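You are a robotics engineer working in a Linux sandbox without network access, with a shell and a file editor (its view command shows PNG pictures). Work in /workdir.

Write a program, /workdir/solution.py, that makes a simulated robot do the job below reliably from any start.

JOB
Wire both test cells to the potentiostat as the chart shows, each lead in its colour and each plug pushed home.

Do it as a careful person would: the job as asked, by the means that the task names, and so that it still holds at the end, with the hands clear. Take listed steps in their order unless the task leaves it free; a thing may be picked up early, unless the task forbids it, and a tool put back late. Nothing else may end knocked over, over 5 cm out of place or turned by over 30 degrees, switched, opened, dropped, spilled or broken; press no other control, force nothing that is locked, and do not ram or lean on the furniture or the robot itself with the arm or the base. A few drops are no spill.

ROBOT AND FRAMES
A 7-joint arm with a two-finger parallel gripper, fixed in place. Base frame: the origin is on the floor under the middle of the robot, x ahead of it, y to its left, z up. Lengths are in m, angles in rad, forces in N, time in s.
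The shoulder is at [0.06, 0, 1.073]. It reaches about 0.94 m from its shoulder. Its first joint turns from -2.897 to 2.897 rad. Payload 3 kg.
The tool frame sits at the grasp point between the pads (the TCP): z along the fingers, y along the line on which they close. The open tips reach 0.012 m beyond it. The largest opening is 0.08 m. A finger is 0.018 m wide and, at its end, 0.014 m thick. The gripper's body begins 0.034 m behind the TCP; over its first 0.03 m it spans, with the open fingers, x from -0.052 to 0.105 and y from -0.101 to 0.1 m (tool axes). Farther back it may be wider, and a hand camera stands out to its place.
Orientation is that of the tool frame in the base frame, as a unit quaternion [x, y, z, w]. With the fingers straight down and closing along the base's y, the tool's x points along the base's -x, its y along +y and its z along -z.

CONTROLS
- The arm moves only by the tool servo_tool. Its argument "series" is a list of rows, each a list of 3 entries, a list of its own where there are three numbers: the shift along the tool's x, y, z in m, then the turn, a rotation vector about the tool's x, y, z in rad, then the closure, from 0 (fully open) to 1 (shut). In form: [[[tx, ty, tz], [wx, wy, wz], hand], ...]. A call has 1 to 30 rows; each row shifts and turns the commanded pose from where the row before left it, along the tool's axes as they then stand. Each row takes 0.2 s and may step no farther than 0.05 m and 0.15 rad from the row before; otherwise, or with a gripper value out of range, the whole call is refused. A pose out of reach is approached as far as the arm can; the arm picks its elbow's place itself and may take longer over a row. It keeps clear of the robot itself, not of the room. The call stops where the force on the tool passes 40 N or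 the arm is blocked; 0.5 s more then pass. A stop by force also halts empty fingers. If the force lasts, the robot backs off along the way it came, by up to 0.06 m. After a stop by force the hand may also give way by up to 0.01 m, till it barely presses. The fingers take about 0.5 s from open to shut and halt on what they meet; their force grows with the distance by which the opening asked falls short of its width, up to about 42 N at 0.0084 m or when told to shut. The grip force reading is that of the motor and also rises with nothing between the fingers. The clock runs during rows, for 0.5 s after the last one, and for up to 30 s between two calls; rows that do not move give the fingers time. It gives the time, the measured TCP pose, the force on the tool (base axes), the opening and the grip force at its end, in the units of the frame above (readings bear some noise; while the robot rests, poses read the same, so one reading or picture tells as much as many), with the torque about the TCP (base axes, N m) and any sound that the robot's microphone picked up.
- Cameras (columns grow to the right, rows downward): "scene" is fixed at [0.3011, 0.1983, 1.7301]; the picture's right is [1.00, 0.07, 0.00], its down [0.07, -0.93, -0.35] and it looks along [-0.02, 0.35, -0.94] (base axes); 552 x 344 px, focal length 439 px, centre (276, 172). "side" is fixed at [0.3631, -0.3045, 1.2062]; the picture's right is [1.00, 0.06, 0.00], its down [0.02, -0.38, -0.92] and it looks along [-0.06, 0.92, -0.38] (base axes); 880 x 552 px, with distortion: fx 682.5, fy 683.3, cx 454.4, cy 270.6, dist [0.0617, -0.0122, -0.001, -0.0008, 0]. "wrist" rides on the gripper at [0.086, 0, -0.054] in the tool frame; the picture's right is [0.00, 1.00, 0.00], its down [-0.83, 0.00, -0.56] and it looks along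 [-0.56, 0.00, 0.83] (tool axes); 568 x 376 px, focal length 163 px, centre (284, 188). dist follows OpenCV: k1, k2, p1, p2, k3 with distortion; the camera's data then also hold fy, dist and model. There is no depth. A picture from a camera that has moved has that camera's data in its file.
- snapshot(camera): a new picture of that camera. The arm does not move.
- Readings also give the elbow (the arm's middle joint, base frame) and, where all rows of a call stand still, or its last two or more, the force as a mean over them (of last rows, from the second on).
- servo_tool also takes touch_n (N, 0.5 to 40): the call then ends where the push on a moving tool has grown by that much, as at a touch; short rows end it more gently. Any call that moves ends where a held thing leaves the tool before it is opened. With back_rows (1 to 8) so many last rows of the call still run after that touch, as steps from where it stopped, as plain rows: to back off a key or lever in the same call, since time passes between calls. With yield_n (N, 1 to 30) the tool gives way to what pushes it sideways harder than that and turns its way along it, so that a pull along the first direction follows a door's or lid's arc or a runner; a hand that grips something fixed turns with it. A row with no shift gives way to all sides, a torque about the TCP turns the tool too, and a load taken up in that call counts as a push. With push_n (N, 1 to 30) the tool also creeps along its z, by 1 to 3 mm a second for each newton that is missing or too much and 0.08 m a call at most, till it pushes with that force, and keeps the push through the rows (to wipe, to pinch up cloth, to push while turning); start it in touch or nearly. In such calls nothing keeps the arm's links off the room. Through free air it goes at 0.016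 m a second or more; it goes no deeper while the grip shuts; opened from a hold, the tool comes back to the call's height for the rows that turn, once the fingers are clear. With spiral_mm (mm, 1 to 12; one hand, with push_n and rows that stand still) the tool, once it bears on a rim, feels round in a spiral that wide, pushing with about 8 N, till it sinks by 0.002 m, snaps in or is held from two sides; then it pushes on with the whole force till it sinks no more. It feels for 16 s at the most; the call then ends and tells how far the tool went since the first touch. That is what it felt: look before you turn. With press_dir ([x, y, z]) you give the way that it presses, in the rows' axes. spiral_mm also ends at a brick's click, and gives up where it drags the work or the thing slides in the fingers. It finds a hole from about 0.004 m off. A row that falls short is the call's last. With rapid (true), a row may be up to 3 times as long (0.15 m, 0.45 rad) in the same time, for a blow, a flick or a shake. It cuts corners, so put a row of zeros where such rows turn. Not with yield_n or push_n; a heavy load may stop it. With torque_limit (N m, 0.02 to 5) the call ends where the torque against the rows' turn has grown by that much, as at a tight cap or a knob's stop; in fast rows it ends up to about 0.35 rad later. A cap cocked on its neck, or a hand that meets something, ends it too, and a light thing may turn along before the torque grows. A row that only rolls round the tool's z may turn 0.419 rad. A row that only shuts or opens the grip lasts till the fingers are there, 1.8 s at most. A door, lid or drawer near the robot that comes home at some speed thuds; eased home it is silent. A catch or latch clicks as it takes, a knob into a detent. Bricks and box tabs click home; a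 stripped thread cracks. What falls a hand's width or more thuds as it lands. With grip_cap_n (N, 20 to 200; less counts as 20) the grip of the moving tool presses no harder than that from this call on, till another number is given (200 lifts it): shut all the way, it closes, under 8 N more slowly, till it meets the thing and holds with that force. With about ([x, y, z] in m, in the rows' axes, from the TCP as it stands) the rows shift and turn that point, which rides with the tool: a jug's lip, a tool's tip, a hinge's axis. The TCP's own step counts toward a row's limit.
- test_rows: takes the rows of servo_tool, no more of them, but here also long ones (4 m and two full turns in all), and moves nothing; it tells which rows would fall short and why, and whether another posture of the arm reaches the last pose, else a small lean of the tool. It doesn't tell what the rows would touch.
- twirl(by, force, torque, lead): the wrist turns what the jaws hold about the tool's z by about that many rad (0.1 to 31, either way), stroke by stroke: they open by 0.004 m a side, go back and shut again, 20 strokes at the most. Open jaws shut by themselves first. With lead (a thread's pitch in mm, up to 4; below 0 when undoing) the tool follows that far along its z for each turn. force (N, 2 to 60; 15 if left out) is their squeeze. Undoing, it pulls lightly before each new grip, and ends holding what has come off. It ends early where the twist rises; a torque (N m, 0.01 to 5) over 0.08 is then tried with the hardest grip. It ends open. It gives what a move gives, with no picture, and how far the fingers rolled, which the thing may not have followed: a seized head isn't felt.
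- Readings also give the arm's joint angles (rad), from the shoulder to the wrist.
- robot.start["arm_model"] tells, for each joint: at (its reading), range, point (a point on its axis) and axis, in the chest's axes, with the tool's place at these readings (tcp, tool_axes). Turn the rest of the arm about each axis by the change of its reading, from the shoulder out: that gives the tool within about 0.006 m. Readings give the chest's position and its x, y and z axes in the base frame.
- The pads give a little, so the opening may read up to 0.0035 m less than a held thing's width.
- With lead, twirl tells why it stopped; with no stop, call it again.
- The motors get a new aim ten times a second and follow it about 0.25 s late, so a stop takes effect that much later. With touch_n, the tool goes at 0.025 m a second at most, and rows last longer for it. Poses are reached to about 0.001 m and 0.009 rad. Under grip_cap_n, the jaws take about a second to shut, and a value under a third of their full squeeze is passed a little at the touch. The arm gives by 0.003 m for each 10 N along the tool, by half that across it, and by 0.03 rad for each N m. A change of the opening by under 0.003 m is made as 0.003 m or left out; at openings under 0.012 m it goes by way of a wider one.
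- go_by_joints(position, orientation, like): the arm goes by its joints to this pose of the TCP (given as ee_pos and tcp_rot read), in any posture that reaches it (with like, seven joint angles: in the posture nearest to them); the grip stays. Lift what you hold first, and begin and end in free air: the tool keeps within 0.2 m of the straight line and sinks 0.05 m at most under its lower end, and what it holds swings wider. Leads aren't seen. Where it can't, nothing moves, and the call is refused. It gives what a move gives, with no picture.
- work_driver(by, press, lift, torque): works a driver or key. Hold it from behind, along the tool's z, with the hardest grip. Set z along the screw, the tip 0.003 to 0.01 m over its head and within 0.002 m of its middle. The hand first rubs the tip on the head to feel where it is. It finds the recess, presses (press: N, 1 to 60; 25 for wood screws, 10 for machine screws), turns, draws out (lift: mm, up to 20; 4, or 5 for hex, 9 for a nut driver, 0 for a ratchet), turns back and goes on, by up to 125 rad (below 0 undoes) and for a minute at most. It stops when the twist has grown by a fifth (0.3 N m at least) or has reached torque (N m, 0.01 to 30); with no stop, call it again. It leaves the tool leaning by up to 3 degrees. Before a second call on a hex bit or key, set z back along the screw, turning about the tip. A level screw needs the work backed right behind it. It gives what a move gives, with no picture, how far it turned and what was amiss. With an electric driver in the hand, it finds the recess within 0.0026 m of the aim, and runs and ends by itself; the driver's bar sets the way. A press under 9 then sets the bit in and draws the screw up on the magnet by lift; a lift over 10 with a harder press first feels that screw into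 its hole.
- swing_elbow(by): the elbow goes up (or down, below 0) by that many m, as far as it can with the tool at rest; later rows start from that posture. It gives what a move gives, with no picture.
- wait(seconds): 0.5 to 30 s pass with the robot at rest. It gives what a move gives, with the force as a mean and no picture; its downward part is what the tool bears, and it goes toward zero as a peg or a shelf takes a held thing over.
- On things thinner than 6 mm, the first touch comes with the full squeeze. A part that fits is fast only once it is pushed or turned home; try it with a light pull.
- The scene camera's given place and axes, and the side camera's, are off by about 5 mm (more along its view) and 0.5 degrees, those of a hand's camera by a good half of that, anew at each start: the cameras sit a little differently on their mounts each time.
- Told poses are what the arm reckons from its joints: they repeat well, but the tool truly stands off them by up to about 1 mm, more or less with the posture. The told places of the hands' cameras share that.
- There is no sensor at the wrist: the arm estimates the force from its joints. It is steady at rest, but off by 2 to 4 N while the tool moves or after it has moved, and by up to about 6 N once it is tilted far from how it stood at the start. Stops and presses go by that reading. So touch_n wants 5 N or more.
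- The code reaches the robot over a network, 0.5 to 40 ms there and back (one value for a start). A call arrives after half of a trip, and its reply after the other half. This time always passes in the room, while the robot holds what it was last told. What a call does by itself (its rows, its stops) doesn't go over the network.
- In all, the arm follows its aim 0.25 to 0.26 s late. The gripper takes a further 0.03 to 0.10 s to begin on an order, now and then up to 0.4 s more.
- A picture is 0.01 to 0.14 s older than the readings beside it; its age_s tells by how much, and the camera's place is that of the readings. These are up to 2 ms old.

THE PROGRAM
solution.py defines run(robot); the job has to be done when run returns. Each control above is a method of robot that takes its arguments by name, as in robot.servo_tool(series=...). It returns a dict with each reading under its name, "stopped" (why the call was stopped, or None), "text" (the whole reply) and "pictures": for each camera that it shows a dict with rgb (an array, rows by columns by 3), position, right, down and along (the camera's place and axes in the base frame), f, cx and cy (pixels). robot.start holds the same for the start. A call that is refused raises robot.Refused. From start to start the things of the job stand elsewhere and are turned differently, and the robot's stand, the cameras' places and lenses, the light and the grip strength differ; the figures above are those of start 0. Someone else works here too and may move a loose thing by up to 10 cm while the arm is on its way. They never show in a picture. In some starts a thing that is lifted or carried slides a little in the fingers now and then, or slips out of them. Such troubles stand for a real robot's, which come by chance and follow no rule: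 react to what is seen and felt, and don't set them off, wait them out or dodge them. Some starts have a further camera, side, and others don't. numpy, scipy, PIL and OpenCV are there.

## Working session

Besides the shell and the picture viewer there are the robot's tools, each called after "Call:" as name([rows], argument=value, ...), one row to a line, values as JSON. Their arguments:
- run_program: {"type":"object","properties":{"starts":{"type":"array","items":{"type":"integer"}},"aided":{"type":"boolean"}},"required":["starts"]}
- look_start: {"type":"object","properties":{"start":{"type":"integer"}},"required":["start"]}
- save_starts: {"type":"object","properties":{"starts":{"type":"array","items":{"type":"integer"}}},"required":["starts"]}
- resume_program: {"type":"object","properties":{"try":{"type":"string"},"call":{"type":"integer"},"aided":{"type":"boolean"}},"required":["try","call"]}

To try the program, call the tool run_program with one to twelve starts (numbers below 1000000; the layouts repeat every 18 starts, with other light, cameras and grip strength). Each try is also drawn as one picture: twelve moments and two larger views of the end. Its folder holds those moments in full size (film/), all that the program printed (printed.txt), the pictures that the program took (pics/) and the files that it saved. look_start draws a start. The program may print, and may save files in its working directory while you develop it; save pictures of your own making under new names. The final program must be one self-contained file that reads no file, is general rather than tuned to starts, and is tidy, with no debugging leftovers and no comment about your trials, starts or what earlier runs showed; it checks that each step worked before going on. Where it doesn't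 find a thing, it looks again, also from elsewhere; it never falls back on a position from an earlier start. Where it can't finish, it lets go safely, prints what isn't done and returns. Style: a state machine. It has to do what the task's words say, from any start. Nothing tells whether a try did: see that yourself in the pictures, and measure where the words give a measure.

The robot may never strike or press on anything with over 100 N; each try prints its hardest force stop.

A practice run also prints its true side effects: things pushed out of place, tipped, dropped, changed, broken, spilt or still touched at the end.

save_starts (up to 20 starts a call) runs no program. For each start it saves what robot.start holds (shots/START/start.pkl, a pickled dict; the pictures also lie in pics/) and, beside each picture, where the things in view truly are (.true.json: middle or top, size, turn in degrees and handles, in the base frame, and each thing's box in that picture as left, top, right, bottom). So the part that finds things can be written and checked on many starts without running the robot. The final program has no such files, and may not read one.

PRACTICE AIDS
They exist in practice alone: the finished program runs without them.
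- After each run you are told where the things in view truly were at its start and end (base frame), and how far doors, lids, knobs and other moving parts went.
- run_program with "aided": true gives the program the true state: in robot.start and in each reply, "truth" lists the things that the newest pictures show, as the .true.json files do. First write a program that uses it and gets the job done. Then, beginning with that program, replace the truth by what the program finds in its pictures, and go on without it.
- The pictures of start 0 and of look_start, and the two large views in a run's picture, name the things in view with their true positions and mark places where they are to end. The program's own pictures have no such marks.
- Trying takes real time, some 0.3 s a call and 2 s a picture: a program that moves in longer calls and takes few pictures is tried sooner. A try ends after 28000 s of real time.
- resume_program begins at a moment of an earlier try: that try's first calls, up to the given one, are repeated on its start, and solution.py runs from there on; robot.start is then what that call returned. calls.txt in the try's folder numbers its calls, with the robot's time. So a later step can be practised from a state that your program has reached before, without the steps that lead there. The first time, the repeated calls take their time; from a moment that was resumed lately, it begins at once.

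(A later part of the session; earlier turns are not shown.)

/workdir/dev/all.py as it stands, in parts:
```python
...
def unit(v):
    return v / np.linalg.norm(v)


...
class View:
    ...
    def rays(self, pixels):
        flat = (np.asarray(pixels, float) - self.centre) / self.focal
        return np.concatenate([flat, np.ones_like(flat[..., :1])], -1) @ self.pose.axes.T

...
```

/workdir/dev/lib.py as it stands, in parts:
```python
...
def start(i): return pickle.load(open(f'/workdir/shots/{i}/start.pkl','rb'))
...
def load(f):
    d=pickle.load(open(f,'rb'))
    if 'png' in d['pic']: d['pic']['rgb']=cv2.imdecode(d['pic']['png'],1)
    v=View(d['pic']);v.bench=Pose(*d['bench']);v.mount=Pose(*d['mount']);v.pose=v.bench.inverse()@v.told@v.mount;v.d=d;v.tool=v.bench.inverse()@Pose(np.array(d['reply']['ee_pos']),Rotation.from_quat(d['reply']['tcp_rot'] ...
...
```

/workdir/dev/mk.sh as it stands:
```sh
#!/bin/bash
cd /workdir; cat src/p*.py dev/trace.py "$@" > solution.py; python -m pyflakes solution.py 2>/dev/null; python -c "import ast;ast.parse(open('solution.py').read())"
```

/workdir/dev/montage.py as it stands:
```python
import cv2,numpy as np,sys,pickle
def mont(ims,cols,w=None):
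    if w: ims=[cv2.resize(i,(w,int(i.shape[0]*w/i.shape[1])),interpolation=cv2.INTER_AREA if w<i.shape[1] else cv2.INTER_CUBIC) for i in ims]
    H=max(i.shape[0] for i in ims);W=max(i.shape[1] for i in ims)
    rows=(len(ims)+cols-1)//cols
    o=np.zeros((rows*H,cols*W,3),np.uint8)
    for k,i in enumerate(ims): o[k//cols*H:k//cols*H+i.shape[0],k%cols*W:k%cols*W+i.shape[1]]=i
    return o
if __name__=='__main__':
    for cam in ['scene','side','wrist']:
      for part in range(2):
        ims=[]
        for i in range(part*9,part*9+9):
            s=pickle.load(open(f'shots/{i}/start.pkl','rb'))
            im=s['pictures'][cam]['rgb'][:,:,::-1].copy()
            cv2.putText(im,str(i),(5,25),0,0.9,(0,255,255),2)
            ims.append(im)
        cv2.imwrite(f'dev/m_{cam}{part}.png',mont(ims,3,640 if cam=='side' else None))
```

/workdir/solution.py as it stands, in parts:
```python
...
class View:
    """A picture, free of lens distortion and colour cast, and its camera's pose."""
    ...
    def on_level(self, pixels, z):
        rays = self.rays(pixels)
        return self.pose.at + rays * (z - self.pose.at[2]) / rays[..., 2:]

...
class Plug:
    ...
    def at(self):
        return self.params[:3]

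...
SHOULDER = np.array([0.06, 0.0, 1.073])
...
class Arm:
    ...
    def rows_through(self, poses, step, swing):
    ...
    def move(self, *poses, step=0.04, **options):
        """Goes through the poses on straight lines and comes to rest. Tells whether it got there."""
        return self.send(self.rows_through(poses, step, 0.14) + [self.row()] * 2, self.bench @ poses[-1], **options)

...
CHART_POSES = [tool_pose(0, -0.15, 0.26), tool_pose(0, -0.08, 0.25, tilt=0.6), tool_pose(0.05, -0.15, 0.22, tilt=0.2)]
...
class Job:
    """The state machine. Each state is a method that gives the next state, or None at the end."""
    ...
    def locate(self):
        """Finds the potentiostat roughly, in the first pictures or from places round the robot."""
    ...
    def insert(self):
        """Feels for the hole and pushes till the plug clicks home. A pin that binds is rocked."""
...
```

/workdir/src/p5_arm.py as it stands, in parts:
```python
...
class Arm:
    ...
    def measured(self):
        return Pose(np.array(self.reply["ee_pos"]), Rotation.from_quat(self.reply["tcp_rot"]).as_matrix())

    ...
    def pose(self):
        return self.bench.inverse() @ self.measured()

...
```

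View /workdir/dev/a.png

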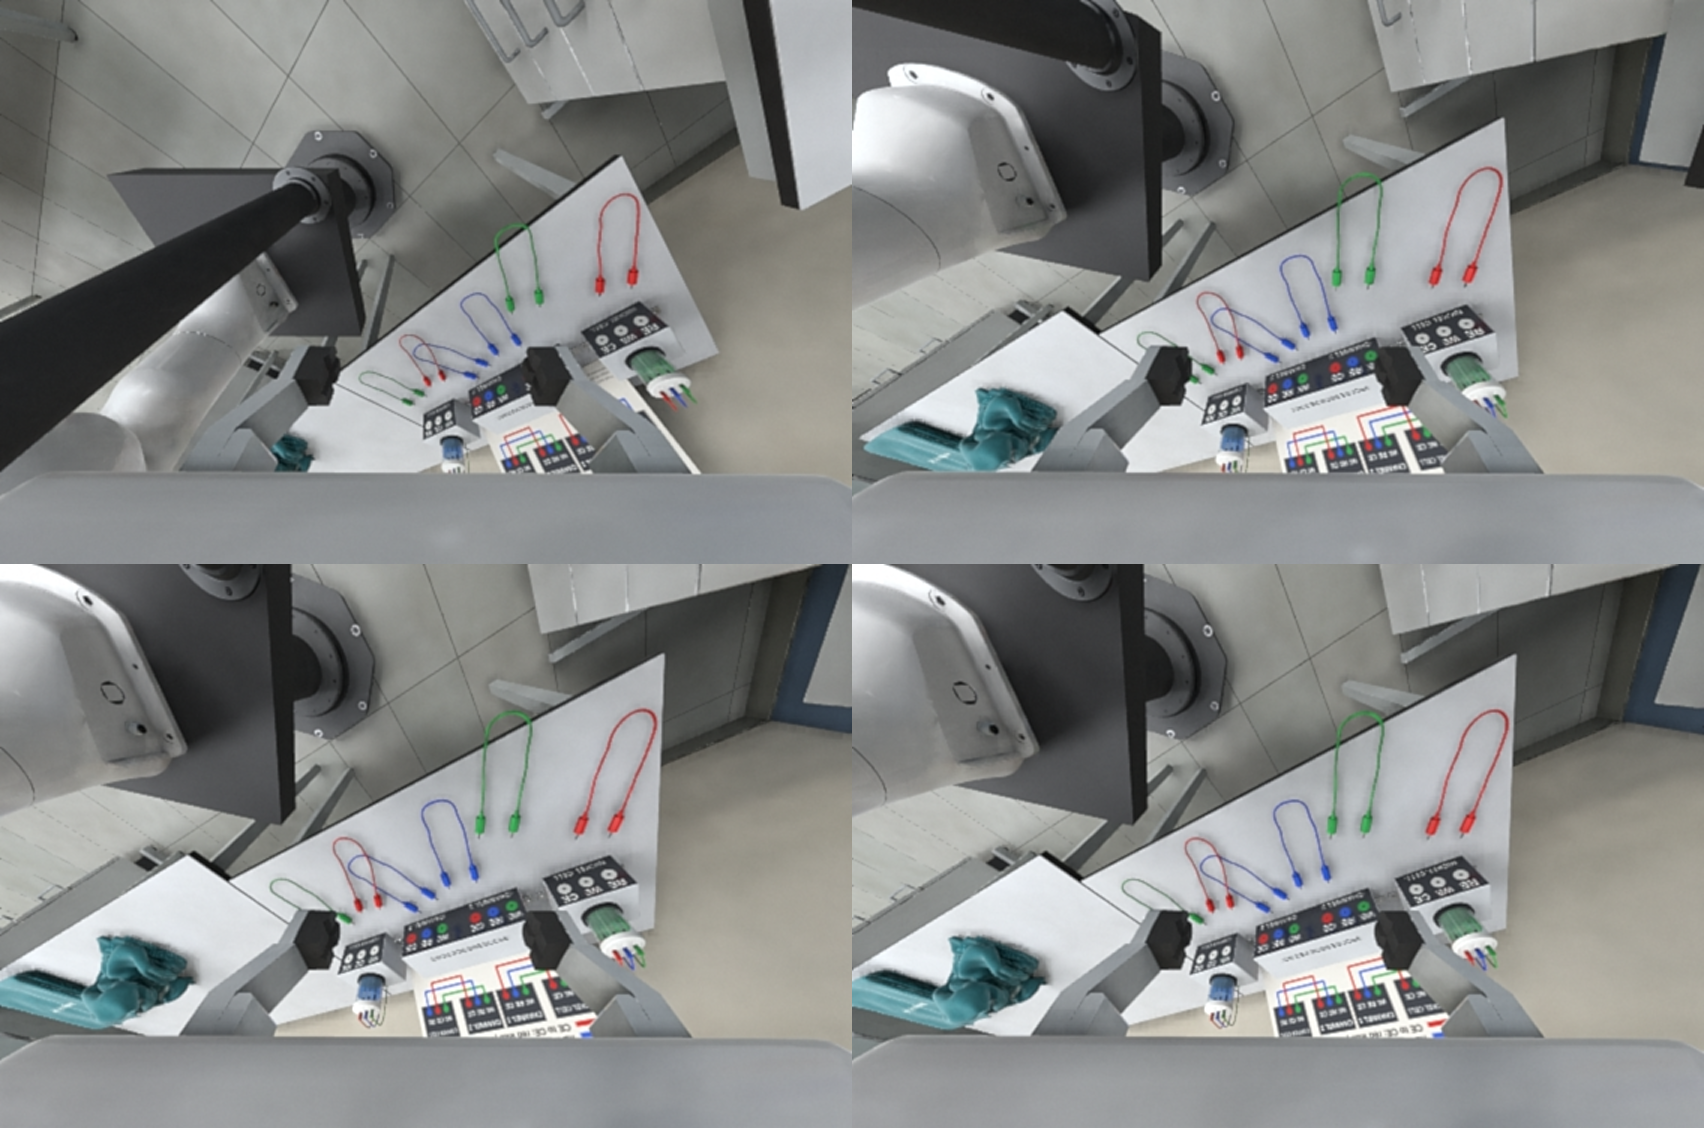

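```bash
cd /workdir; head -20 runs/019_start215/calls.txt; for f in 000 002 004 007 009 011 013; do cat runs/019_start215/pics/${f}_wrist.json; echo; done; cat runs/019_start215/pics/000_scene.json; echo; cat runs/019_start215/pics/000_side.json
```

```text
1 3.1 s servo_tool
2 3.1 s snapshot
3 4.4 s servo_tool
4 4.4 s snapshot
5 5.2 s servo_tool
6 5.2 s snapshot
7 6.0 s servo_tool
8 6.0 s snapshot
9 6.8 s servo_tool
10 6.9 s snapshot
11 7.7 s servo_tool
12 7.7 s snapshot
13 8.5 s servo_tool
14 8.5 s snapshot
15 9.3 s servo_tool
16 9.3 s snapshot
17 10.1 s servo_tool
18 10.2 s snapshot
19 10.9 s servo_tool
20 11.0 s snapshot
{"position": [-0.2734, 0.3749, 1.1469], "right": [0.0002, 1.0, 0.0011], "down": [0.8262, -0.0008, 0.5633], "along": [0.5633, 0.0008, -0.8262], "f": 162.9, "cx": 284.0, "cy": 188.0, "age_s": 0.037}
{"position": [-0.1497, 0.3891, 1.1161], "right": [-0.2559, 0.9667, -0.002], "down": [0.799, 0.2126, 0.5626], "along": [0.5443, 0.1425, -0.8267], "f": 162.9, "cx": 284.0, "cy": 188.0, "age_s": 0.032}
{"position": [-0.129, 0.3937, 1.1061], "right": [-0.2874, 0.9577, 0.0133], "down": [0.7685, 0.2224, 0.5999], "along": [0.5717, 0.1826, -0.7999], "f": 162.9, "cx": 284.0, "cy": 188.0, "age_s": 0.03}
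{"position": [-0.1292, 0.3936, 1.1062], "right": [-0.2885, 0.9574, 0.013], "down": [0.7692, 0.2236, 0.5986], "along": [0.5703, 0.1827, -0.8009], "f": 162.9, "cx": 284.0, "cy": 188.0, "age_s": 0.014}
{"position": [-0.1291, 0.3936, 1.1062], "right": [-0.2884, 0.9574, 0.013], "down": [0.7692, 0.2236, 0.5986], "along": [0.5702, 0.1827, -0.8009], "f": 162.9, "cx": 284.0, "cy": 188.0, "age_s": 0.031}
{"position": [-0.1282, 0.394, 1.1062], "right": [-0.2887, 0.9573, 0.0129], "down": [0.769, 0.2239, 0.5988], "along": [0.5704, 0.1828, -0.8008], "f": 162.9, "cx": 284.0, "cy": 188.0, "age_s": 0.014}
{"position": [-0.1283, 0.3939, 1.1062], "right": [-0.2888, 0.9573, 0.0129], "down": [0.7689, 0.2239, 0.5989], "along": [0.5705, 0.1828, -0.8007], "f": 162.9, "cx": 284.0, "cy": 188.0, "age_s": 0.041}
{"position": [0.3895, -0.2284, 1.3487], "right": [0.9413, 0.3375, 0.0], "down": [0.1891, -0.5273, -0.8284], "along": [-0.2796, 0.7798, -0.5602], "f": 395.5, "cx": 276.0, "cy": 172.0, "age_s": 0.038}
{"position": [-0.6575, 0.5709, 1.2165], "right": [-0.0781, -0.9969, 0.0], "down": [-0.3681, 0.0288, -0.9293], "along": [0.9265, -0.0726, -0.3693], "f": 727.4, "cx": 454.4, "cy": 270.6, "fy": 728.2, "dist": [0.0617, -0.0122, -0.001, -0.0008, 0], "model": "radial", "age_s": 0.028}
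```

View /workdir/runs/019_start215/film.png

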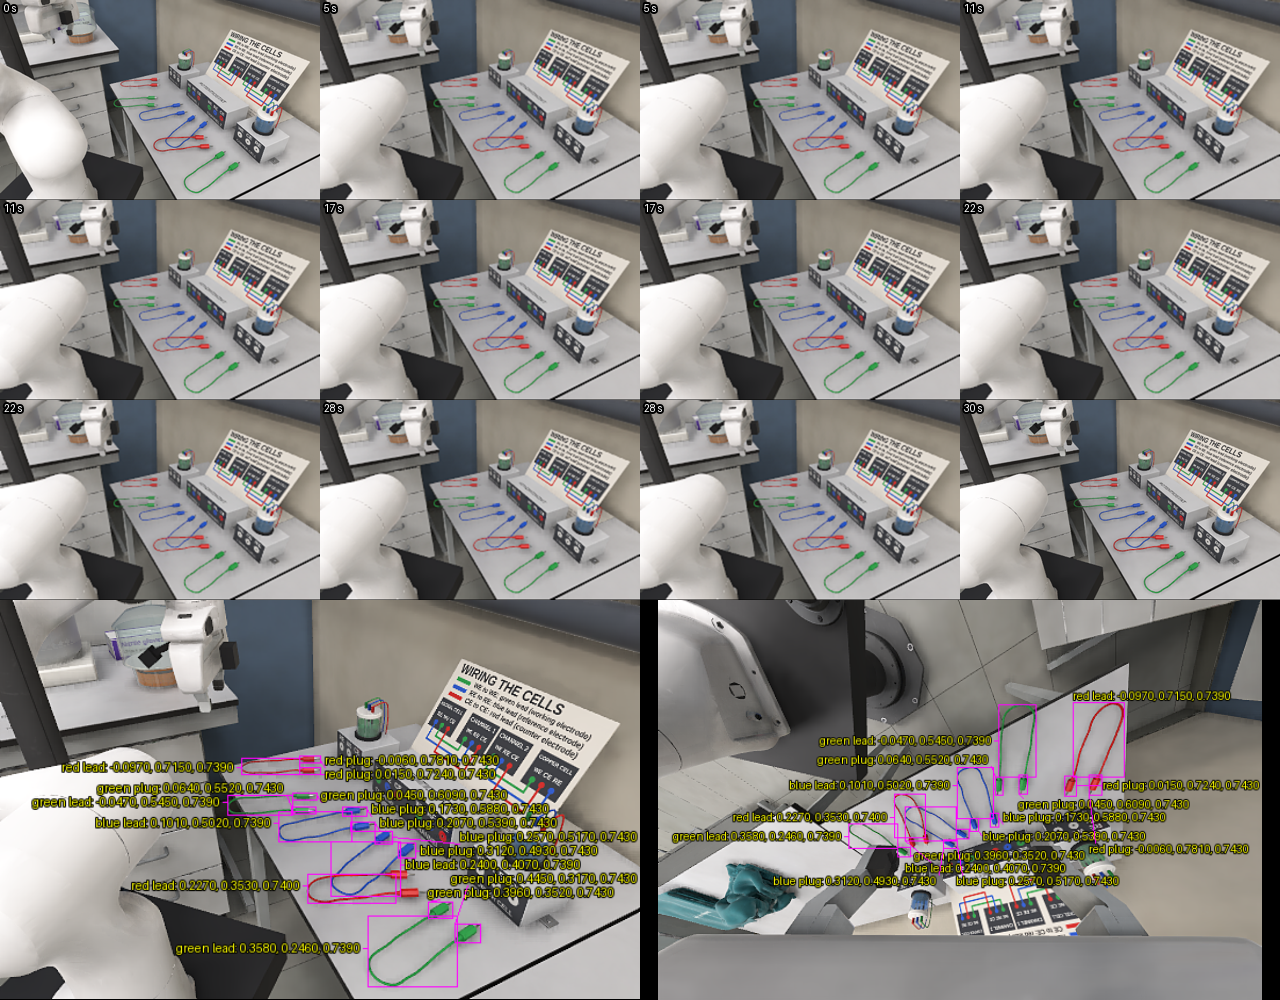

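Call:
save_starts(starts=[215])

```text
shots/215: start.pkl, pics/000_scene.true.json, pics/000_wrist.true.json, pics/000_side.true.json
```

```bash
cd /workdir; ls shots; python - <<'EOF'
import pickle,glob,numpy as np
np.set_printoptions(precision=3,suppress=True,linewidth=170)
for f in sorted(glob.glob('shots/*/start.pkl'),key=lambda f:int(f.split('/')[1])):
    s=pickle.load(open(f,'rb'));i=int(f.split('/')[1])
    print(i,i%18,np.array(s['ee_pos']),np.array(s['joint angles']),np.array(s['elbow']),np.array(s['pictures']['scene']['position']), 'side' in s['pictures'] and np.array(s['pictures']['side']['position']))
print(s.keys()); print(s['text'][:1500])
EOF
python - <<'EOF'
import cv2,numpy as np
a=cv2.imread('/workdir/runs/019_start215/pics/000_side.png');b=cv2.imread('/workdir/runs/019_start215/pics/000_scene.png')
b=cv2.resize(b,(880,552))
cv2.imwrite('/workdir/dev/a.png',np.hstack([a,b]))
EOF
```

```text
0
1
10
11
12
13
14
15
16
17
2
215
3
4
5
6
7
8
9
0 0 [0.065 0.37  1.029] [ 1.262 -0.525  0.293  2.684  0.178  0.969  1.417] [ 0.01  -0.078  1.386] [0.301 0.198 1.73 ] [ 0.363 -0.304  1.206]
1 1 [0.214 0.39  1.038] [ 1.171 -0.349  0.023  2.531  0.012  0.958  1.187] [ 0.046 -0.027  1.398] [ 0.535 -0.309  1.519] [ 0.95  -0.367  1.069]
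2 2 [0.491 0.243 1.113] [ 0.478 -0.187  0.031  2.171  0.007  1.157  0.508] [0.079 0.013 1.399] [ 0.47  -0.274  1.241] [-0.466  0.632  1.256]
3 3 [0.158 0.436 1.101] [ 1.33  -0.328  0.017  2.344  0.007  1.124  1.342] [ 0.053 -0.023  1.399] [ 0.233 -0.382  1.518] [ 0.058 -0.922  1.105]
4 4 [0.017 0.527 1.06 ] [ 1.417 -0.047  0.234  2.155  0.012  1.031  1.644] [0.051 0.068 1.392] [-0.555  0.457  1.16 ] [ 0.274 -0.354  1.078]
5 5 [0.175 0.428 1.074] [ 1.288 -0.314  0.019  2.402  0.007  1.054  1.302] [ 0.053 -0.018  1.399] [-0.499  0.637  1.274] [ 0.409 -0.395  1.156]
6 6 [0.091 0.416 1.035] [ 1.269 -0.361  0.222  2.543  0.098  0.953  1.421] [ 0.032 -0.03   1.397] [ 0.127 -0.319  1.459] [-0.105  0.953  1.256]
7 7 [0.434 0.216 1.056] [ 0.494 -0.33   0.028  2.464  0.01   1.005  0.515] [ 0.037 -0.01   1.399] [0.344 0.865 1.565] [ 0.166 -0.438  1.154]
8 8 [0.306 0.468 1.093] [ 1.051 -0.072  0.037  2.096  0.     1.119  1.084] [0.087 0.053 1.394] [ 0.097 -0.2    1.5  ] [-0.103  0.911  1.105]
9 9 [ 0.351 -0.419  1.022] [-0.935 -0.054 -0.028  2.265 -0.002  0.93  -0.963] [ 0.097 -0.054  1.393] [0.759 0.548 1.392] [-0.254 -0.426  1.165]
10 10 [-0.188  0.459  1.044] [ 1.789 -0.051  0.274  2.201  0.016  0.99   2.054] [0.024 0.057 1.393] [-0.395  0.776  1.475] [ 0.547 -0.25   1.105]
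11 11 [-0.058  0.382  1.032] [ 1.625 -0.415  0.239  2.595  0.117  0.953  1.777] [ 0.043 -0.055  1.395] [-0.564  0.566  1.219] [ 0.401 -0.347  1.163]
12 12 [0.273 0.47  1.089] [ 1.145 -0.106  0.     2.147  0.     1.1    1.147] [0.08  0.044 1.396] [0.206 0.136 1.73 ] [ 0.215 -0.497  1.154]
13 13 [-0.178  0.451  1.074] [ 2.042 -0.112  0.012  2.194  0.002  1.059  2.056] [0.038 0.041 1.396] [ 0.47  -0.133  1.419] [-0.675  0.487  1.193]
14 14 [0.47  0.187 1.11 ] [ 0.415 -0.321  0.01   2.313  0.005  1.152  0.422] [ 0.04  -0.008  1.399] [-0.075  0.897  1.138] [ 0.202 -0.34   1.501]
15 15 [0.004 0.544 1.053] [1.649 0.017 0.023 2.096 0.    1.028 1.674] [0.051 0.087 1.388] [-0.546  0.479  1.224] [ 0.557 -0.267  1.224]
16 16 [0.027 0.447 1.017] [ 1.011 -0.279  0.621  2.47   0.204  0.911  1.489] [0.007 0.006 1.395] [-0.503  0.749  1.279] [ 0.505 -0.287  1.279]
17 17 [0.151 0.461 1.029] [ 1.365 -0.182  0.009  2.391  0.005  0.932  1.37 ] [0.064 0.024 1.399] [ 0.295 -0.239  1.337] [-0.619  0.521  1.266]
215 17 [-0.187  0.374  1.093] [ 1.061 -0.586  0.96   2.327  0.503  1.223  1.747] [-0.065 -0.085  1.362] [ 0.39  -0.228  1.349] [-0.657  0.571  1.216]
dict_keys(['stopped', 'text', 'time_s', 'ee_pos', 'tcp_rot', 'ft_force', 'wrist_torque', 'finger_gap', 'grasp_force', 'joint angles', 'elbow', 'chest position', 'chest axes', 'pictures', 'arm_model'])
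time_s: 0.0
ee_pos: [-0.1873, 0.3742, 1.093]
tcp_rot: [0.0, 1.0, 0.0, 0.0]
ft_force: [0.0, 0.0, 0.0]
wrist_torque: [0.0, 0.0, 0.0]
finger_gap: 0.08
grasp_force: 0.0
joint angles: [1.061, -0.586, 0.96, 2.327, 0.503, 1.223, 1.747]
elbow: [-0.0652, -0.0849, 1.362]
chest position: [-0.0001, -0.0, 1.0732]
chest axes: [[1.0, -0.0002, 0.0], [0.0002, 1.0, 0.0], [0.0, 0.0, 1.0]]
```

View /workdir/dev/a.png

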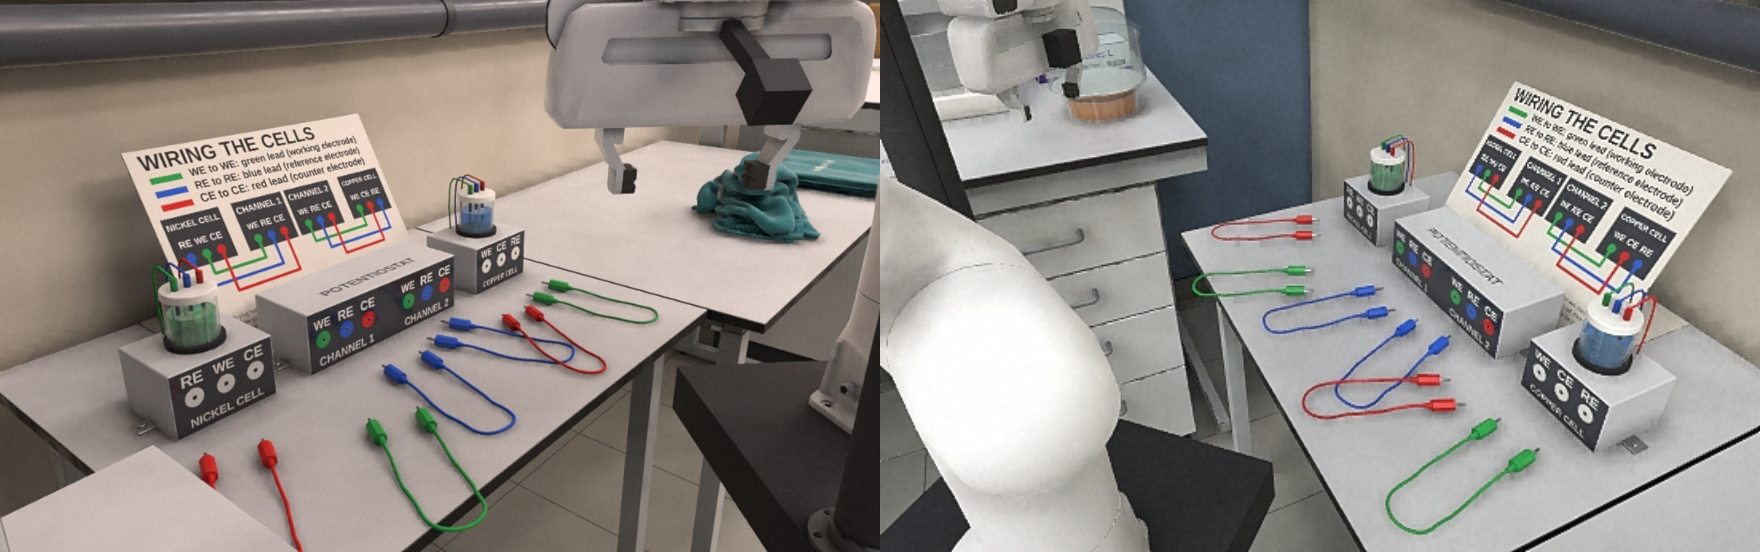

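```bash
cd /workdir; cp solution.py dev/final_019.py; cp -r src src_019; cat > dev/probe.py <<'EOF'

def run(robot):
    job = Job(robot)
    arm = job.arm
    job.locate()
    print(arm.bench)
    print('test', robot.test_rows(series=arm.rows_through([CHART_POSES[0]], 1.0, 2.0))['text'])
    arm.move(CHART_POSES[0])
    print(arm.reply['stopped'], arm.reply['text'])
    print('test', robot.test_rows(series=arm.rows_through([CHART_POSES[0]], 1.0, 2.0))['text'])
    arm.move(CHART_POSES[0])
    print(arm.reply['stopped'], arm.reply['text'])
    target = arm.bench @ CHART_POSES[0]
    x, y, _ = target.at - SHOULDER
    upright = [float(np.arctan2(y, x)), 0.3, 0.0, 2.1, 0.0, 0.8, arm.reply["joint angles"][6]]
    try:
        r = robot.go_by_joints(position=target.at.tolist(), orientation=Rotation.from_matrix(target.axes).as_quat().tolist(), like=upright)
        print(r['text'])
    except robot.Refused as e:
        print('refused', e)
EOF
dev/mk.sh dev/probe.py; python - <<'EOF'
import sys; sys.path.insert(0,'/workdir/dev')
from lib import *
s=start(215);v=View(s['pictures']['wrist'])
print(v.on_level(np.array([207,128.]),0.74))
print(s['arm_model'])
EOF
```

```text
[-0.1704  0.1903  0.74  ]
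{'at': [1.06151, -0.58678, 0.95923, 2.32705, 0.50283, 1.2233, 1.74673], 'range': [[-2.86234, 2.86234], [-1.72788, 1.72788], [-2.86234, 2.86234], [0.10472, 3.03687], [-2.86234, 2.86234], [-0.57596, 3.12414], [-3.64774, 2.07694]], 'point': [[0.06, 0.0, 0.0], [0.06, 0.0, 0.0], [-0.0253, -0.1528, 0.2631], [-0.065, -0.0854, 0.2894], [-0.1719, 0.2873, 0.2267], [-0.1719, 0.2873, 0.2267], [-0.1874, 0.374, 0.1198]], 'axis': [[0.0, 0.0, 1.0], [-0.8731, 0.4876, 0.0], [-0.27, -0.4834, 0.8327], [-0.8337, -0.3153, -0.4533], [-0.1651, 0.9258, -0.3402], [-0.9844, -0.1757, -0.0002], [0.0002, 0.0005, -1.0]], 'slides': [False, False, False, False, False, False, False], 'tcp': [-0.1874, 0.3741, 0.0198], 'tool_axes': [[-1.0, -0.0008, -0.0002], [-0.0008, 1.0, 0.0005], [0.0002, 0.0005, -1.0]]}
```

Call:
run_program(starts=[215], aided=true)

```text
start 215: the program ran to its end; ended at 5 s after 5 calls; force stops 0; side effects: none; picture: runs/021_start215/film.png
truly, at the start (base frame, m): green lead middle [-0.047, 0.545, 0.739]; green plug middle [0.045, 0.609, 0.743], turned -71.0 degrees; green plug middle [0.064, 0.552, 0.743], turned -71.0 degrees; blue lead middle [0.101, 0.502, 0.739]; blue plug middle [0.173, 0.588, 0.743], turned -56.0 degrees; blue plug middle [0.207, 0.539, 0.743], turned -56.0 degrees; red lead middle [-0.097, 0.715, 0.739]; red plug middle [-0.006, 0.781, 0.743], turned -70.0 degrees; red plug middle [0.015, 0.724, 0.743], turned -70.0 degrees; green lead middle [0.358, 0.246, 0.739]; green plug middle [0.396, 0.352, 0.743], turned -36.0 degrees; green plug middle [0.445, 0.317, 0.743], turned -36.0 degrees; blue lead middle [0.24, 0.407, 0.739]; blue plug middle [0.257, 0.517, 0.743], turned -27.0 degrees; blue plug middle [0.312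, 0.493, 0.743], turned -24.0 degrees; red lead middle [0.227, 0.353, 0.74]
truly, at the end (base frame, m): green lead middle [-0.047, 0.545, 0.739]; green plug middle [0.045, 0.609, 0.743], turned -71.0 degrees; green plug middle [0.064, 0.552, 0.743], turned -71.0 degrees; blue lead middle [0.101, 0.502, 0.739]; blue plug middle [0.173, 0.588, 0.743], turned -56.0 degrees; blue plug middle [0.207, 0.539, 0.743], turned -56.0 degrees; red lead middle [-0.097, 0.715, 0.739]; red plug middle [-0.006, 0.781, 0.743], turned -70.0 degrees; red plug middle [0.015, 0.724, 0.743], turned -70.0 degrees; green lead middle [0.358, 0.246, 0.739]; green plug middle [0.396, 0.352, 0.743], turned -36.0 degrees; green plug middle [0.445, 0.317, 0.743], turned -36.0 degrees; blue lead middle [0.24, 0.407, 0.739]; blue plug middle [0.257, 0.517, 0.743], turned -27.0 degrees; blue plug middle [0.312, 0.493, 0.743], turned -24.0 degrees; red lead middle [0.227, 0.353, 0.74]
Pose(at=array([0.2879, 0.59  , 0.7374]), axes=array([[ 0.7084,  0.7058,  0.    ],
       [-0.7058,  0.7084,  0.    ],
       [ 0.    ,  0.    ,  1.    ]]))
test would fall short: row 1 (row 1: the arm would meet the robot's body; short by 0.273 m and 0.541 rad; another posture of the arm reaches the last pose)
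None time_s: 3.4
ee_pos: [-0.0674, 0.4099, 1.0616]
tcp_rot: [-0.13, 0.992, 0.001, 0.0]
ft_force: [-1.7, 0.4, -1.6]
wrist_torque: [0.27, -0.26, 0.25]
finger_gap: 0.08
grasp_force: 0.0
joint angles: [0.218, -1.538, 1.091, 2.342, 1.201, 1.883, 0.691]
elbow: [-0.263, 0.0041, 1.122]
out of reach, approached as far as the arm can: row 4 (row 4: the arm would meet the robot's body; short by 0.03 m and 0.052 rad)
joints allow a turn about the tool's z of: [1.396, 0.0]
chest position: [-0.0001, -0.0, 1.0732]
chest axes: [[1.0, -0.0001, 0.0], [0.0001, 1.0, 0.0], [0.0, 0.0, 1.0]]
test would fall short: row 1 (row 1: the arm would meet the robot's body; short by 0.268 m and 0.524 rad; another posture of the arm reaches the last pose)
None time_s: 4.5
ee_pos: [-0.0496, 0.415, 1.0569]
tcp_rot: [-0.145, 0.989, 0.002, -0.001]
ft_force: [-0.1, 1.3, -1.4]
wrist_torque: [0.13, 0.03, 0.19]
finger_gap: 0.08
grasp_force: 0.1
joint angles: [0.077, -1.723, 1.042, 2.339, 1.306, 2.053, 0.565]
elbow: [-0.263, 0.047, 1.066]
out of reach, approached as far as the arm can: row 1 (row 1: the arm would meet the robot's body; short by 0.019 m and 0.035 rad)
joints allow a turn about the tool's z of: [1.396, 0.0]
chest position: [-0.0001, -0.0, 1.0732]
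chest axes: [[1.0, 0.0, 0.0], [0.0, 1.0, 0.0], [0.0, 0.0, 1.0]]
refused it found no way there; nothing moved
```

```bash
cd /workdir; python - <<'EOF'
import sys,json; sys.path.insert(0,'/workdir/dev')
from lib import *
def V(n):
    d=json.load(open(f'runs/019_start215/pics/{n}_wrist.json'));d['rgb']=cv2.imread(f'runs/019_start215/pics/{n}_wrist.png')[...,::-1];return View(d)
a,b=V('000'),V('002')
ra,rb=unit(a.rays([207,128.])),unit(b.rays([165,30.]))
t=np.linalg.lstsq(np.c_[ra,-rb],b.pose.at-a.pose.at,rcond=None)[0];print(a.pose.at+t[0]*ra,b.pose.at+t[1]*rb)
EOF
ls runs/021_start215/film; python - <<'EOF'
import cv2,numpy as np,glob
ims=[cv2.resize(cv2.imread(f'/workdir/shots/{i}/pics/000_wrist.png'),None,fx=.7,fy=.7) for i in [0,4,6,10,11,13,15,16,17,215,1,3]]
cv2.imwrite('/workdir/dev/a.png',np.vstack([np.hstack(ims[i:i+4]) for i in (0,4,8)]))
EOF
```

```text
[-0.1655  0.1816  0.721 ] [-0.1616  0.1712  0.7267]
00_0s.png
01_0s.png
02_0s.png
03_0s.png
04_0s.png
05_0s.png
06_5s.png
07_5s.png
08_5s.png
09_5s.png
10_5s.png
11_5s.png
```

View /workdir/dev/a.png

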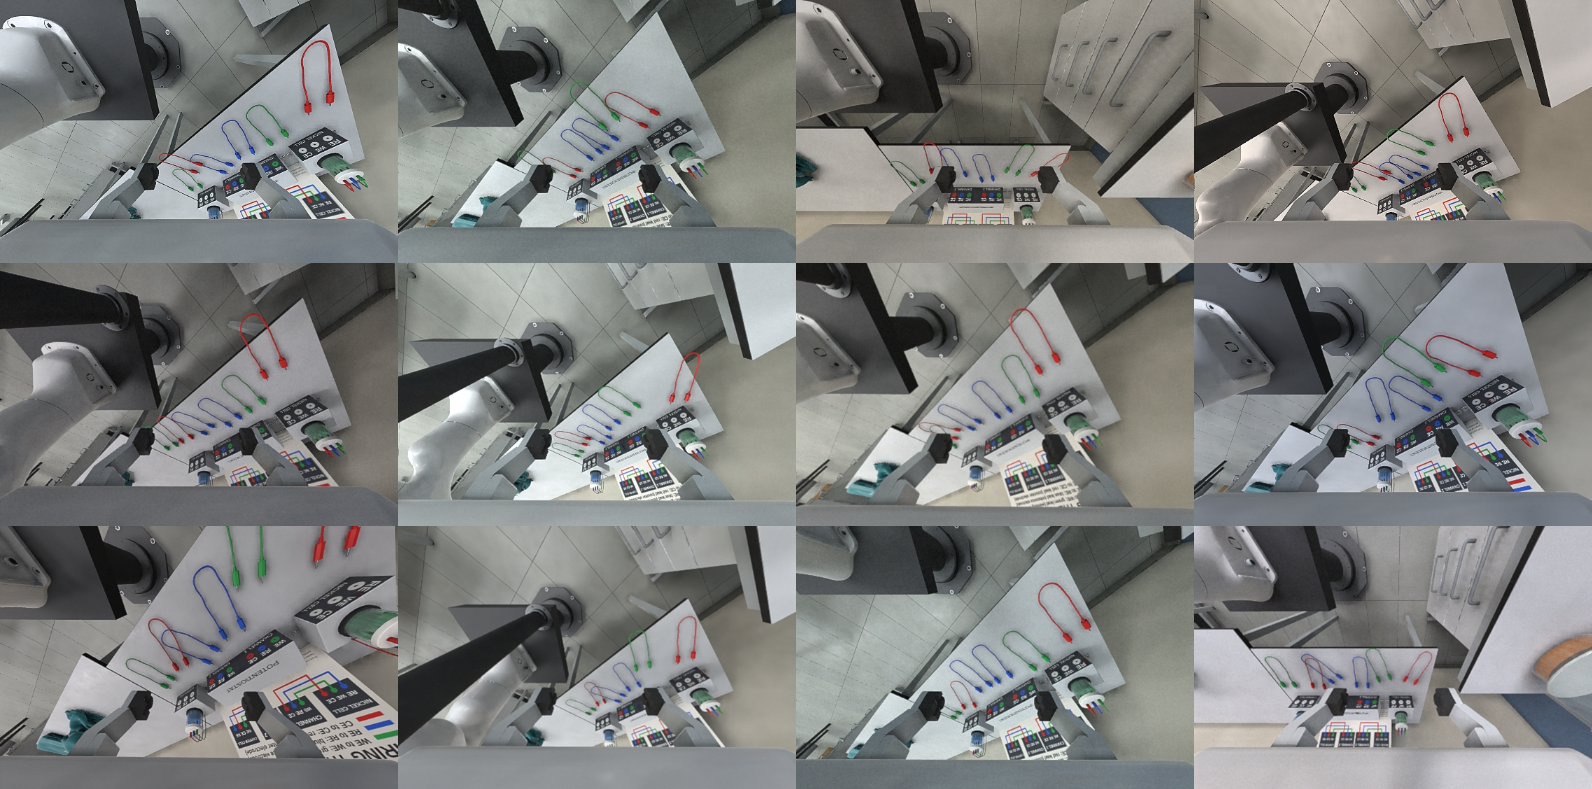

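Call:
save_starts(starts=[300,301,302,303,304,305,306,307,308,309,310,311,312,313,314,315,316,317,318,319])

```text
shots/300: start.pkl, pics/000_scene.true.json, pics/000_wrist.true.json, pics/000_side.true.json
shots/301: start.pkl, pics/000_scene.true.json, pics/000_wrist.true.json, pics/000_side.true.json
shots/302: start.pkl, pics/000_scene.true.json, pics/000_wrist.true.json, pics/000_side.true.json
shots/303: start.pkl, pics/000_scene.true.json, pics/000_wrist.true.json, pics/000_side.true.json
shots/304: start.pkl, pics/000_scene.true.json, pics/000_wrist.true.json, pics/000_side.true.json
shots/305: start.pkl, pics/000_scene.true.json, pics/000_wrist.true.json, pics/000_side.true.json
shots/306: start.pkl, pics/000_scene.true.json, pics/000_wrist.true.json, pics/000_side.true.json
shots/307: start.pkl, pics/000_scene.true.json, pics/000_wrist.true.json, pics/000_side.true.json
shots/308: start.pkl, pics/000_scene.true.json, pics/000_wrist.true.json, pics/000_side.true.json
shots/309: start.pkl, pics/000_scene.true.json, pics/000_wrist.true.json, pics/000_side.true.json
shots/310: start.pkl, pics/000_scene.true.json, pics/000_wrist.true.json, pics/000_side.true.json
shots/311: start.pkl, pics/000_scene.true.json, pics/000_wrist.true.json, pics/000_side.true.json
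shots/312: start.pkl, pics/000_scene.true.json, pics/000_wrist.true.json, pics/000_side.true.json
shots/313: start.pkl, pics/000_scene.true.json, pics/000_wrist.true.json, pics/000_side.true.json
shots/314: start.pkl, pics/000_scene.true.json, pics/000_wrist.true.json, pics/000_side.true.json
shots/315: start.pkl, pics/000_scene.true.json, pics/000_wrist.true.json, pics/000_side.true.json
shots/316: start.pkl, pics/000_scene.true.json, pics/000_wrist.true.json, pics/000_side.true.json
shots/317: start.pkl, pics/000_scene.true.json, pics/000_wrist.true.json, pics/000_side.true.json
shots/318: start.pkl, pics/000_scene.true.json, pics/000_wrist.true.json, pics/000_side.true.json
shots/319: start.pkl, pics/000_scene.true.json, pics/000_wrist.true.json, pics/000_side.true.json
```

Call:
save_starts(starts=[320,321,322,323,324,325,326,327,328,329,330,331,332,333,334,335,336,337,338,339])

```text
shots/320: start.pkl, pics/000_scene.true.json, pics/000_wrist.true.json, pics/000_side.true.json
shots/321: start.pkl, pics/000_scene.true.json, pics/000_wrist.true.json, pics/000_side.true.json
shots/322: start.pkl, pics/000_scene.true.json, pics/000_wrist.true.json, pics/000_side.true.json
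shots/323: start.pkl, pics/000_scene.true.json, pics/000_wrist.true.json, pics/000_side.true.json
shots/324: start.pkl, pics/000_scene.true.json, pics/000_wrist.true.json, pics/000_side.true.json
shots/325: start.pkl, pics/000_scene.true.json, pics/000_wrist.true.json, pics/000_side.true.json
shots/326: start.pkl, pics/000_scene.true.json, pics/000_wrist.true.json, pics/000_side.true.json
shots/327: start.pkl, pics/000_scene.true.json, pics/000_wrist.true.json, pics/000_side.true.json
shots/328: start.pkl, pics/000_scene.true.json, pics/000_wrist.true.json, pics/000_side.true.json
shots/329: start.pkl, pics/000_scene.true.json, pics/000_wrist.true.json, pics/000_side.true.json
shots/330: start.pkl, pics/000_scene.true.json, pics/000_wrist.true.json, pics/000_side.true.json
shots/331: start.pkl, pics/000_scene.true.json, pics/000_wrist.true.json, pics/000_side.true.json
shots/332: start.pkl, pics/000_scene.true.json, pics/000_wrist.true.json, pics/000_side.true.json
shots/333: start.pkl, pics/000_scene.true.json, pics/000_wrist.true.json, pics/000_side.true.json
shots/334: start.pkl, pics/000_scene.true.json, pics/000_wrist.true.json, pics/000_side.true.json
shots/335: start.pkl, pics/000_scene.true.json, pics/000_wrist.true.json, pics/000_side.true.json
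shots/336: start.pkl, pics/000_scene.true.json, pics/000_wrist.true.json, pics/000_side.true.json
shots/337: start.pkl, pics/000_scene.true.json, pics/000_wrist.true.json, pics/000_side.true.json
shots/338: start.pkl, pics/000_scene.true.json, pics/000_wrist.true.json, pics/000_side.true.json
shots/339: start.pkl, pics/000_scene.true.json, pics/000_wrist.true.json, pics/000_side.true.json
```

Call:
save_starts(starts=[340,341,342,343,344,345,346,347,348,349,350,351,352,353,354,355,356,357,358,359])

```text
shots/340: start.pkl, pics/000_scene.true.json, pics/000_wrist.true.json, pics/000_side.true.json
shots/341: start.pkl, pics/000_scene.true.json, pics/000_wrist.true.json, pics/000_side.true.json
shots/342: start.pkl, pics/000_scene.true.json, pics/000_wrist.true.json, pics/000_side.true.json
shots/343: start.pkl, pics/000_scene.true.json, pics/000_wrist.true.json, pics/000_side.true.json
shots/344: start.pkl, pics/000_scene.true.json, pics/000_wrist.true.json, pics/000_side.true.json
shots/345: start.pkl, pics/000_scene.true.json, pics/000_wrist.true.json, pics/000_side.true.json
shots/346: start.pkl, pics/000_scene.true.json, pics/000_wrist.true.json, pics/000_side.true.json
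shots/347: start.pkl, pics/000_scene.true.json, pics/000_wrist.true.json, pics/000_side.true.json
shots/348: start.pkl, pics/000_scene.true.json, pics/000_wrist.true.json, pics/000_side.true.json
shots/349: start.pkl, pics/000_scene.true.json, pics/000_wrist.true.json, pics/000_side.true.json
shots/350: start.pkl, pics/000_scene.true.json, pics/000_wrist.true.json, pics/000_side.true.json
shots/351: start.pkl, pics/000_scene.true.json, pics/000_wrist.true.json, pics/000_side.true.json
shots/352: start.pkl, pics/000_scene.true.json, pics/000_wrist.true.json, pics/000_side.true.json
shots/353: start.pkl, pics/000_scene.true.json, pics/000_wrist.true.json, pics/000_side.true.json
shots/354: start.pkl, pics/000_scene.true.json, pics/000_wrist.true.json, pics/000_side.true.json
shots/355: start.pkl, pics/000_scene.true.json, pics/000_wrist.true.json, pics/000_side.true.json
shots/356: start.pkl, pics/000_scene.true.json, pics/000_wrist.true.json, pics/000_side.true.json
shots/357: start.pkl, pics/000_scene.true.json, pics/000_wrist.true.json, pics/000_side.true.json
shots/358: start.pkl, pics/000_scene.true.json, pics/000_wrist.true.json, pics/000_side.true.json
shots/359: start.pkl, pics/000_scene.true.json, pics/000_wrist.true.json, pics/000_side.true.json
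```

```bash
cd /workdir; python - <<'EOF'
import pickle,glob,numpy as np
np.set_printoptions(precision=2,suppress=True,linewidth=170)
rows=[]
for f in glob.glob('shots/*/start.pkl'):
    s=pickle.load(open(f,'rb'));i=int(f.split('/')[1])
    rows.append((s['ee_pos'][0],i,s))
for x,i,s in sorted(rows,key=lambda r:r[0]):
    if x<0.12 or abs(s['joint angles'][2])>0.2: print(i,i%18,np.array(s['ee_pos']),np.array(s['joint angles']),np.array(s['elbow']))
print(sum('side' in s['pictures'] for _,_,s in rows),len(rows), np.ptp([s['ee_pos'][2] for _,_,s in rows]), min(s['ee_pos'][2] for _,_,s in rows))
EOF
```

```text
10 10 [-0.19  0.46  1.04] [ 1.79 -0.05  0.27  2.2   0.02  0.99  2.05] [0.02 0.06 1.39]
215 17 [-0.19  0.37  1.09] [ 1.06 -0.59  0.96  2.33  0.5   1.22  1.75] [-0.07 -0.08  1.36]
13 13 [-0.18  0.45  1.07] [ 2.04 -0.11  0.01  2.19  0.    1.06  2.06] [0.04 0.04 1.4 ]
339 15 [-0.16  0.45  1.1 ] [ 1.97 -0.16  0.07  2.19  0.01  1.12  2.03] [0.04 0.03 1.4 ]
319 13 [-0.16  0.46  1.08] [ 1.52 -0.14  0.47  2.19  0.07  1.08  1.95] [0.02 0.03 1.4 ]
317 11 [-0.14  0.36  1.12] [ 0.97 -0.78  0.9   2.36  0.59  1.37  1.57] [-0.1  -0.12  1.33]
357 15 [-0.14  0.54  1.02] [ 2.19  0.14 -0.27  2.04  0.04  0.96  1.89] [0.01 0.11 1.37]
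340 16 [-0.1   0.48  1.05] [ 0.91 -0.2   0.96  2.26  0.19  1.01  1.75] [-0.    0.03  1.39]
347 5 [-0.08  0.48  1.04] [ 0.93 -0.16  0.91  2.25  0.15  0.99  1.75] [0.01 0.04 1.39]
316 10 [-0.06  0.41  1.02] [ 1.29 -0.35  0.56  2.54  0.24  0.92  1.69] [ 0.01 -0.03  1.39]
11 11 [-0.06  0.38  1.03] [ 1.62 -0.41  0.24  2.6   0.12  0.95  1.78] [ 0.04 -0.05  1.39]
305 17 [-0.02  0.41  1.05] [ 1.11 -0.46  0.63  2.5   0.3   1.03  1.53] [-0.02 -0.05  1.39]
311 5 [-0.01  0.45  1.04] [ 0.76 -0.4   0.92  2.41  0.37  1.02  1.44] [-0.04 -0.01  1.38]
337 13 [-0.01  0.45  1.09] [ 0.86 -0.43  0.79  2.34  0.33  1.14  1.45] [-0.04 -0.02  1.38]
15 15 [0.   0.54 1.05] [1.65 0.02 0.02 2.1  0.   1.03 1.67] [0.05 0.09 1.39]
322 16 [0.02 0.39 1.02] [ 1.16 -0.49  0.52  2.64  0.29  0.95  1.46] [-0.01 -0.06  1.39]
4 4 [0.02 0.53 1.06] [ 1.42 -0.05  0.23  2.15  0.01  1.03  1.64] [0.05 0.07 1.39]
16 16 [0.03 0.45 1.02] [ 1.01 -0.28  0.62  2.47  0.2   0.91  1.49] [0.01 0.01 1.4 ]
355 13 [0.03 0.55 1.08] [ 1.6  -0.01  0.02  2.05  0.    1.1   1.62] [0.06 0.08 1.39]
304 16 [0.03 0.39 1.05] [ 1.14 -0.53  0.48  2.58  0.27  1.05  1.42] [-0.02 -0.07  1.38]
314 8 [0.06 0.39 1.01] [ 1.17 -0.44  0.4   2.64  0.21  0.92  1.4 ] [ 0.   -0.05  1.39]
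346 4 [0.06 0.45 1.01] [ 1.13 -0.24  0.43  2.48  0.13  0.88  1.47] [0.03 0.01 1.4 ]
0 0 [0.06 0.37 1.03] [ 1.26 -0.53  0.29  2.68  0.18  0.97  1.42] [ 0.01 -0.08  1.39]
6 6 [0.09 0.42 1.03] [ 1.27 -0.36  0.22  2.54  0.1   0.95  1.42] [ 0.03 -0.03  1.4 ]
324 0 [0.11 0.4  1.07] [ 1.31 -0.43  0.14  2.52  0.07  1.05  1.4 ] [ 0.03 -0.05  1.39]
300 12 [0.12 0.41 1.03] [ 1.33 -0.34  0.09  2.54  0.04  0.94  1.4 ] [ 0.05 -0.03  1.4 ]
342 0 [0.12 0.42 1.1 ] [ 1.34 -0.39  0.08  2.41  0.04  1.13  1.4 ] [ 0.04 -0.04  1.4 ]
333 9 [ 0.45 -0.19  1.09] [-0.07 -0.4  -0.35  2.4  -0.15  1.11 -0.33] [ 0.01 -0.03  1.39]
79 79 0.10949999999999993 1.0094
```

```bash
cd /workdir; cat > dev/probe.py <<'EOF'

def run(robot):
    job = Job(robot)
    arm = job.arm
    def show(t): print(t, arm.reply['stopped'], arm.reply['ee_pos'], arm.reply['joint angles'], arm.reply['elbow'], [l for l in arm.reply['text'].splitlines() if ':' not in l or 'reach' in l or 'elbow' in l[1:]])
    job.locate()
    show('start')
    print('test', robot.test_rows(series=arm.rows_through([CHART_POSES[0]], 1.0, 2.0))['text'][:100])
    try:
        arm.reply = robot.swing_elbow(by=0.2); arm.aim = arm.measured()
        show('swung')
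    except robot.Refused as e:
        print('refused', e)
    print('test', robot.test_rows(series=arm.rows_through([CHART_POSES[0]], 1.0, 2.0))['text'][:100])
    print(arm.move(CHART_POSES[0])); show('moved')
EOF
dev/mk.sh dev/probe.py
```

```text
(no output)
```

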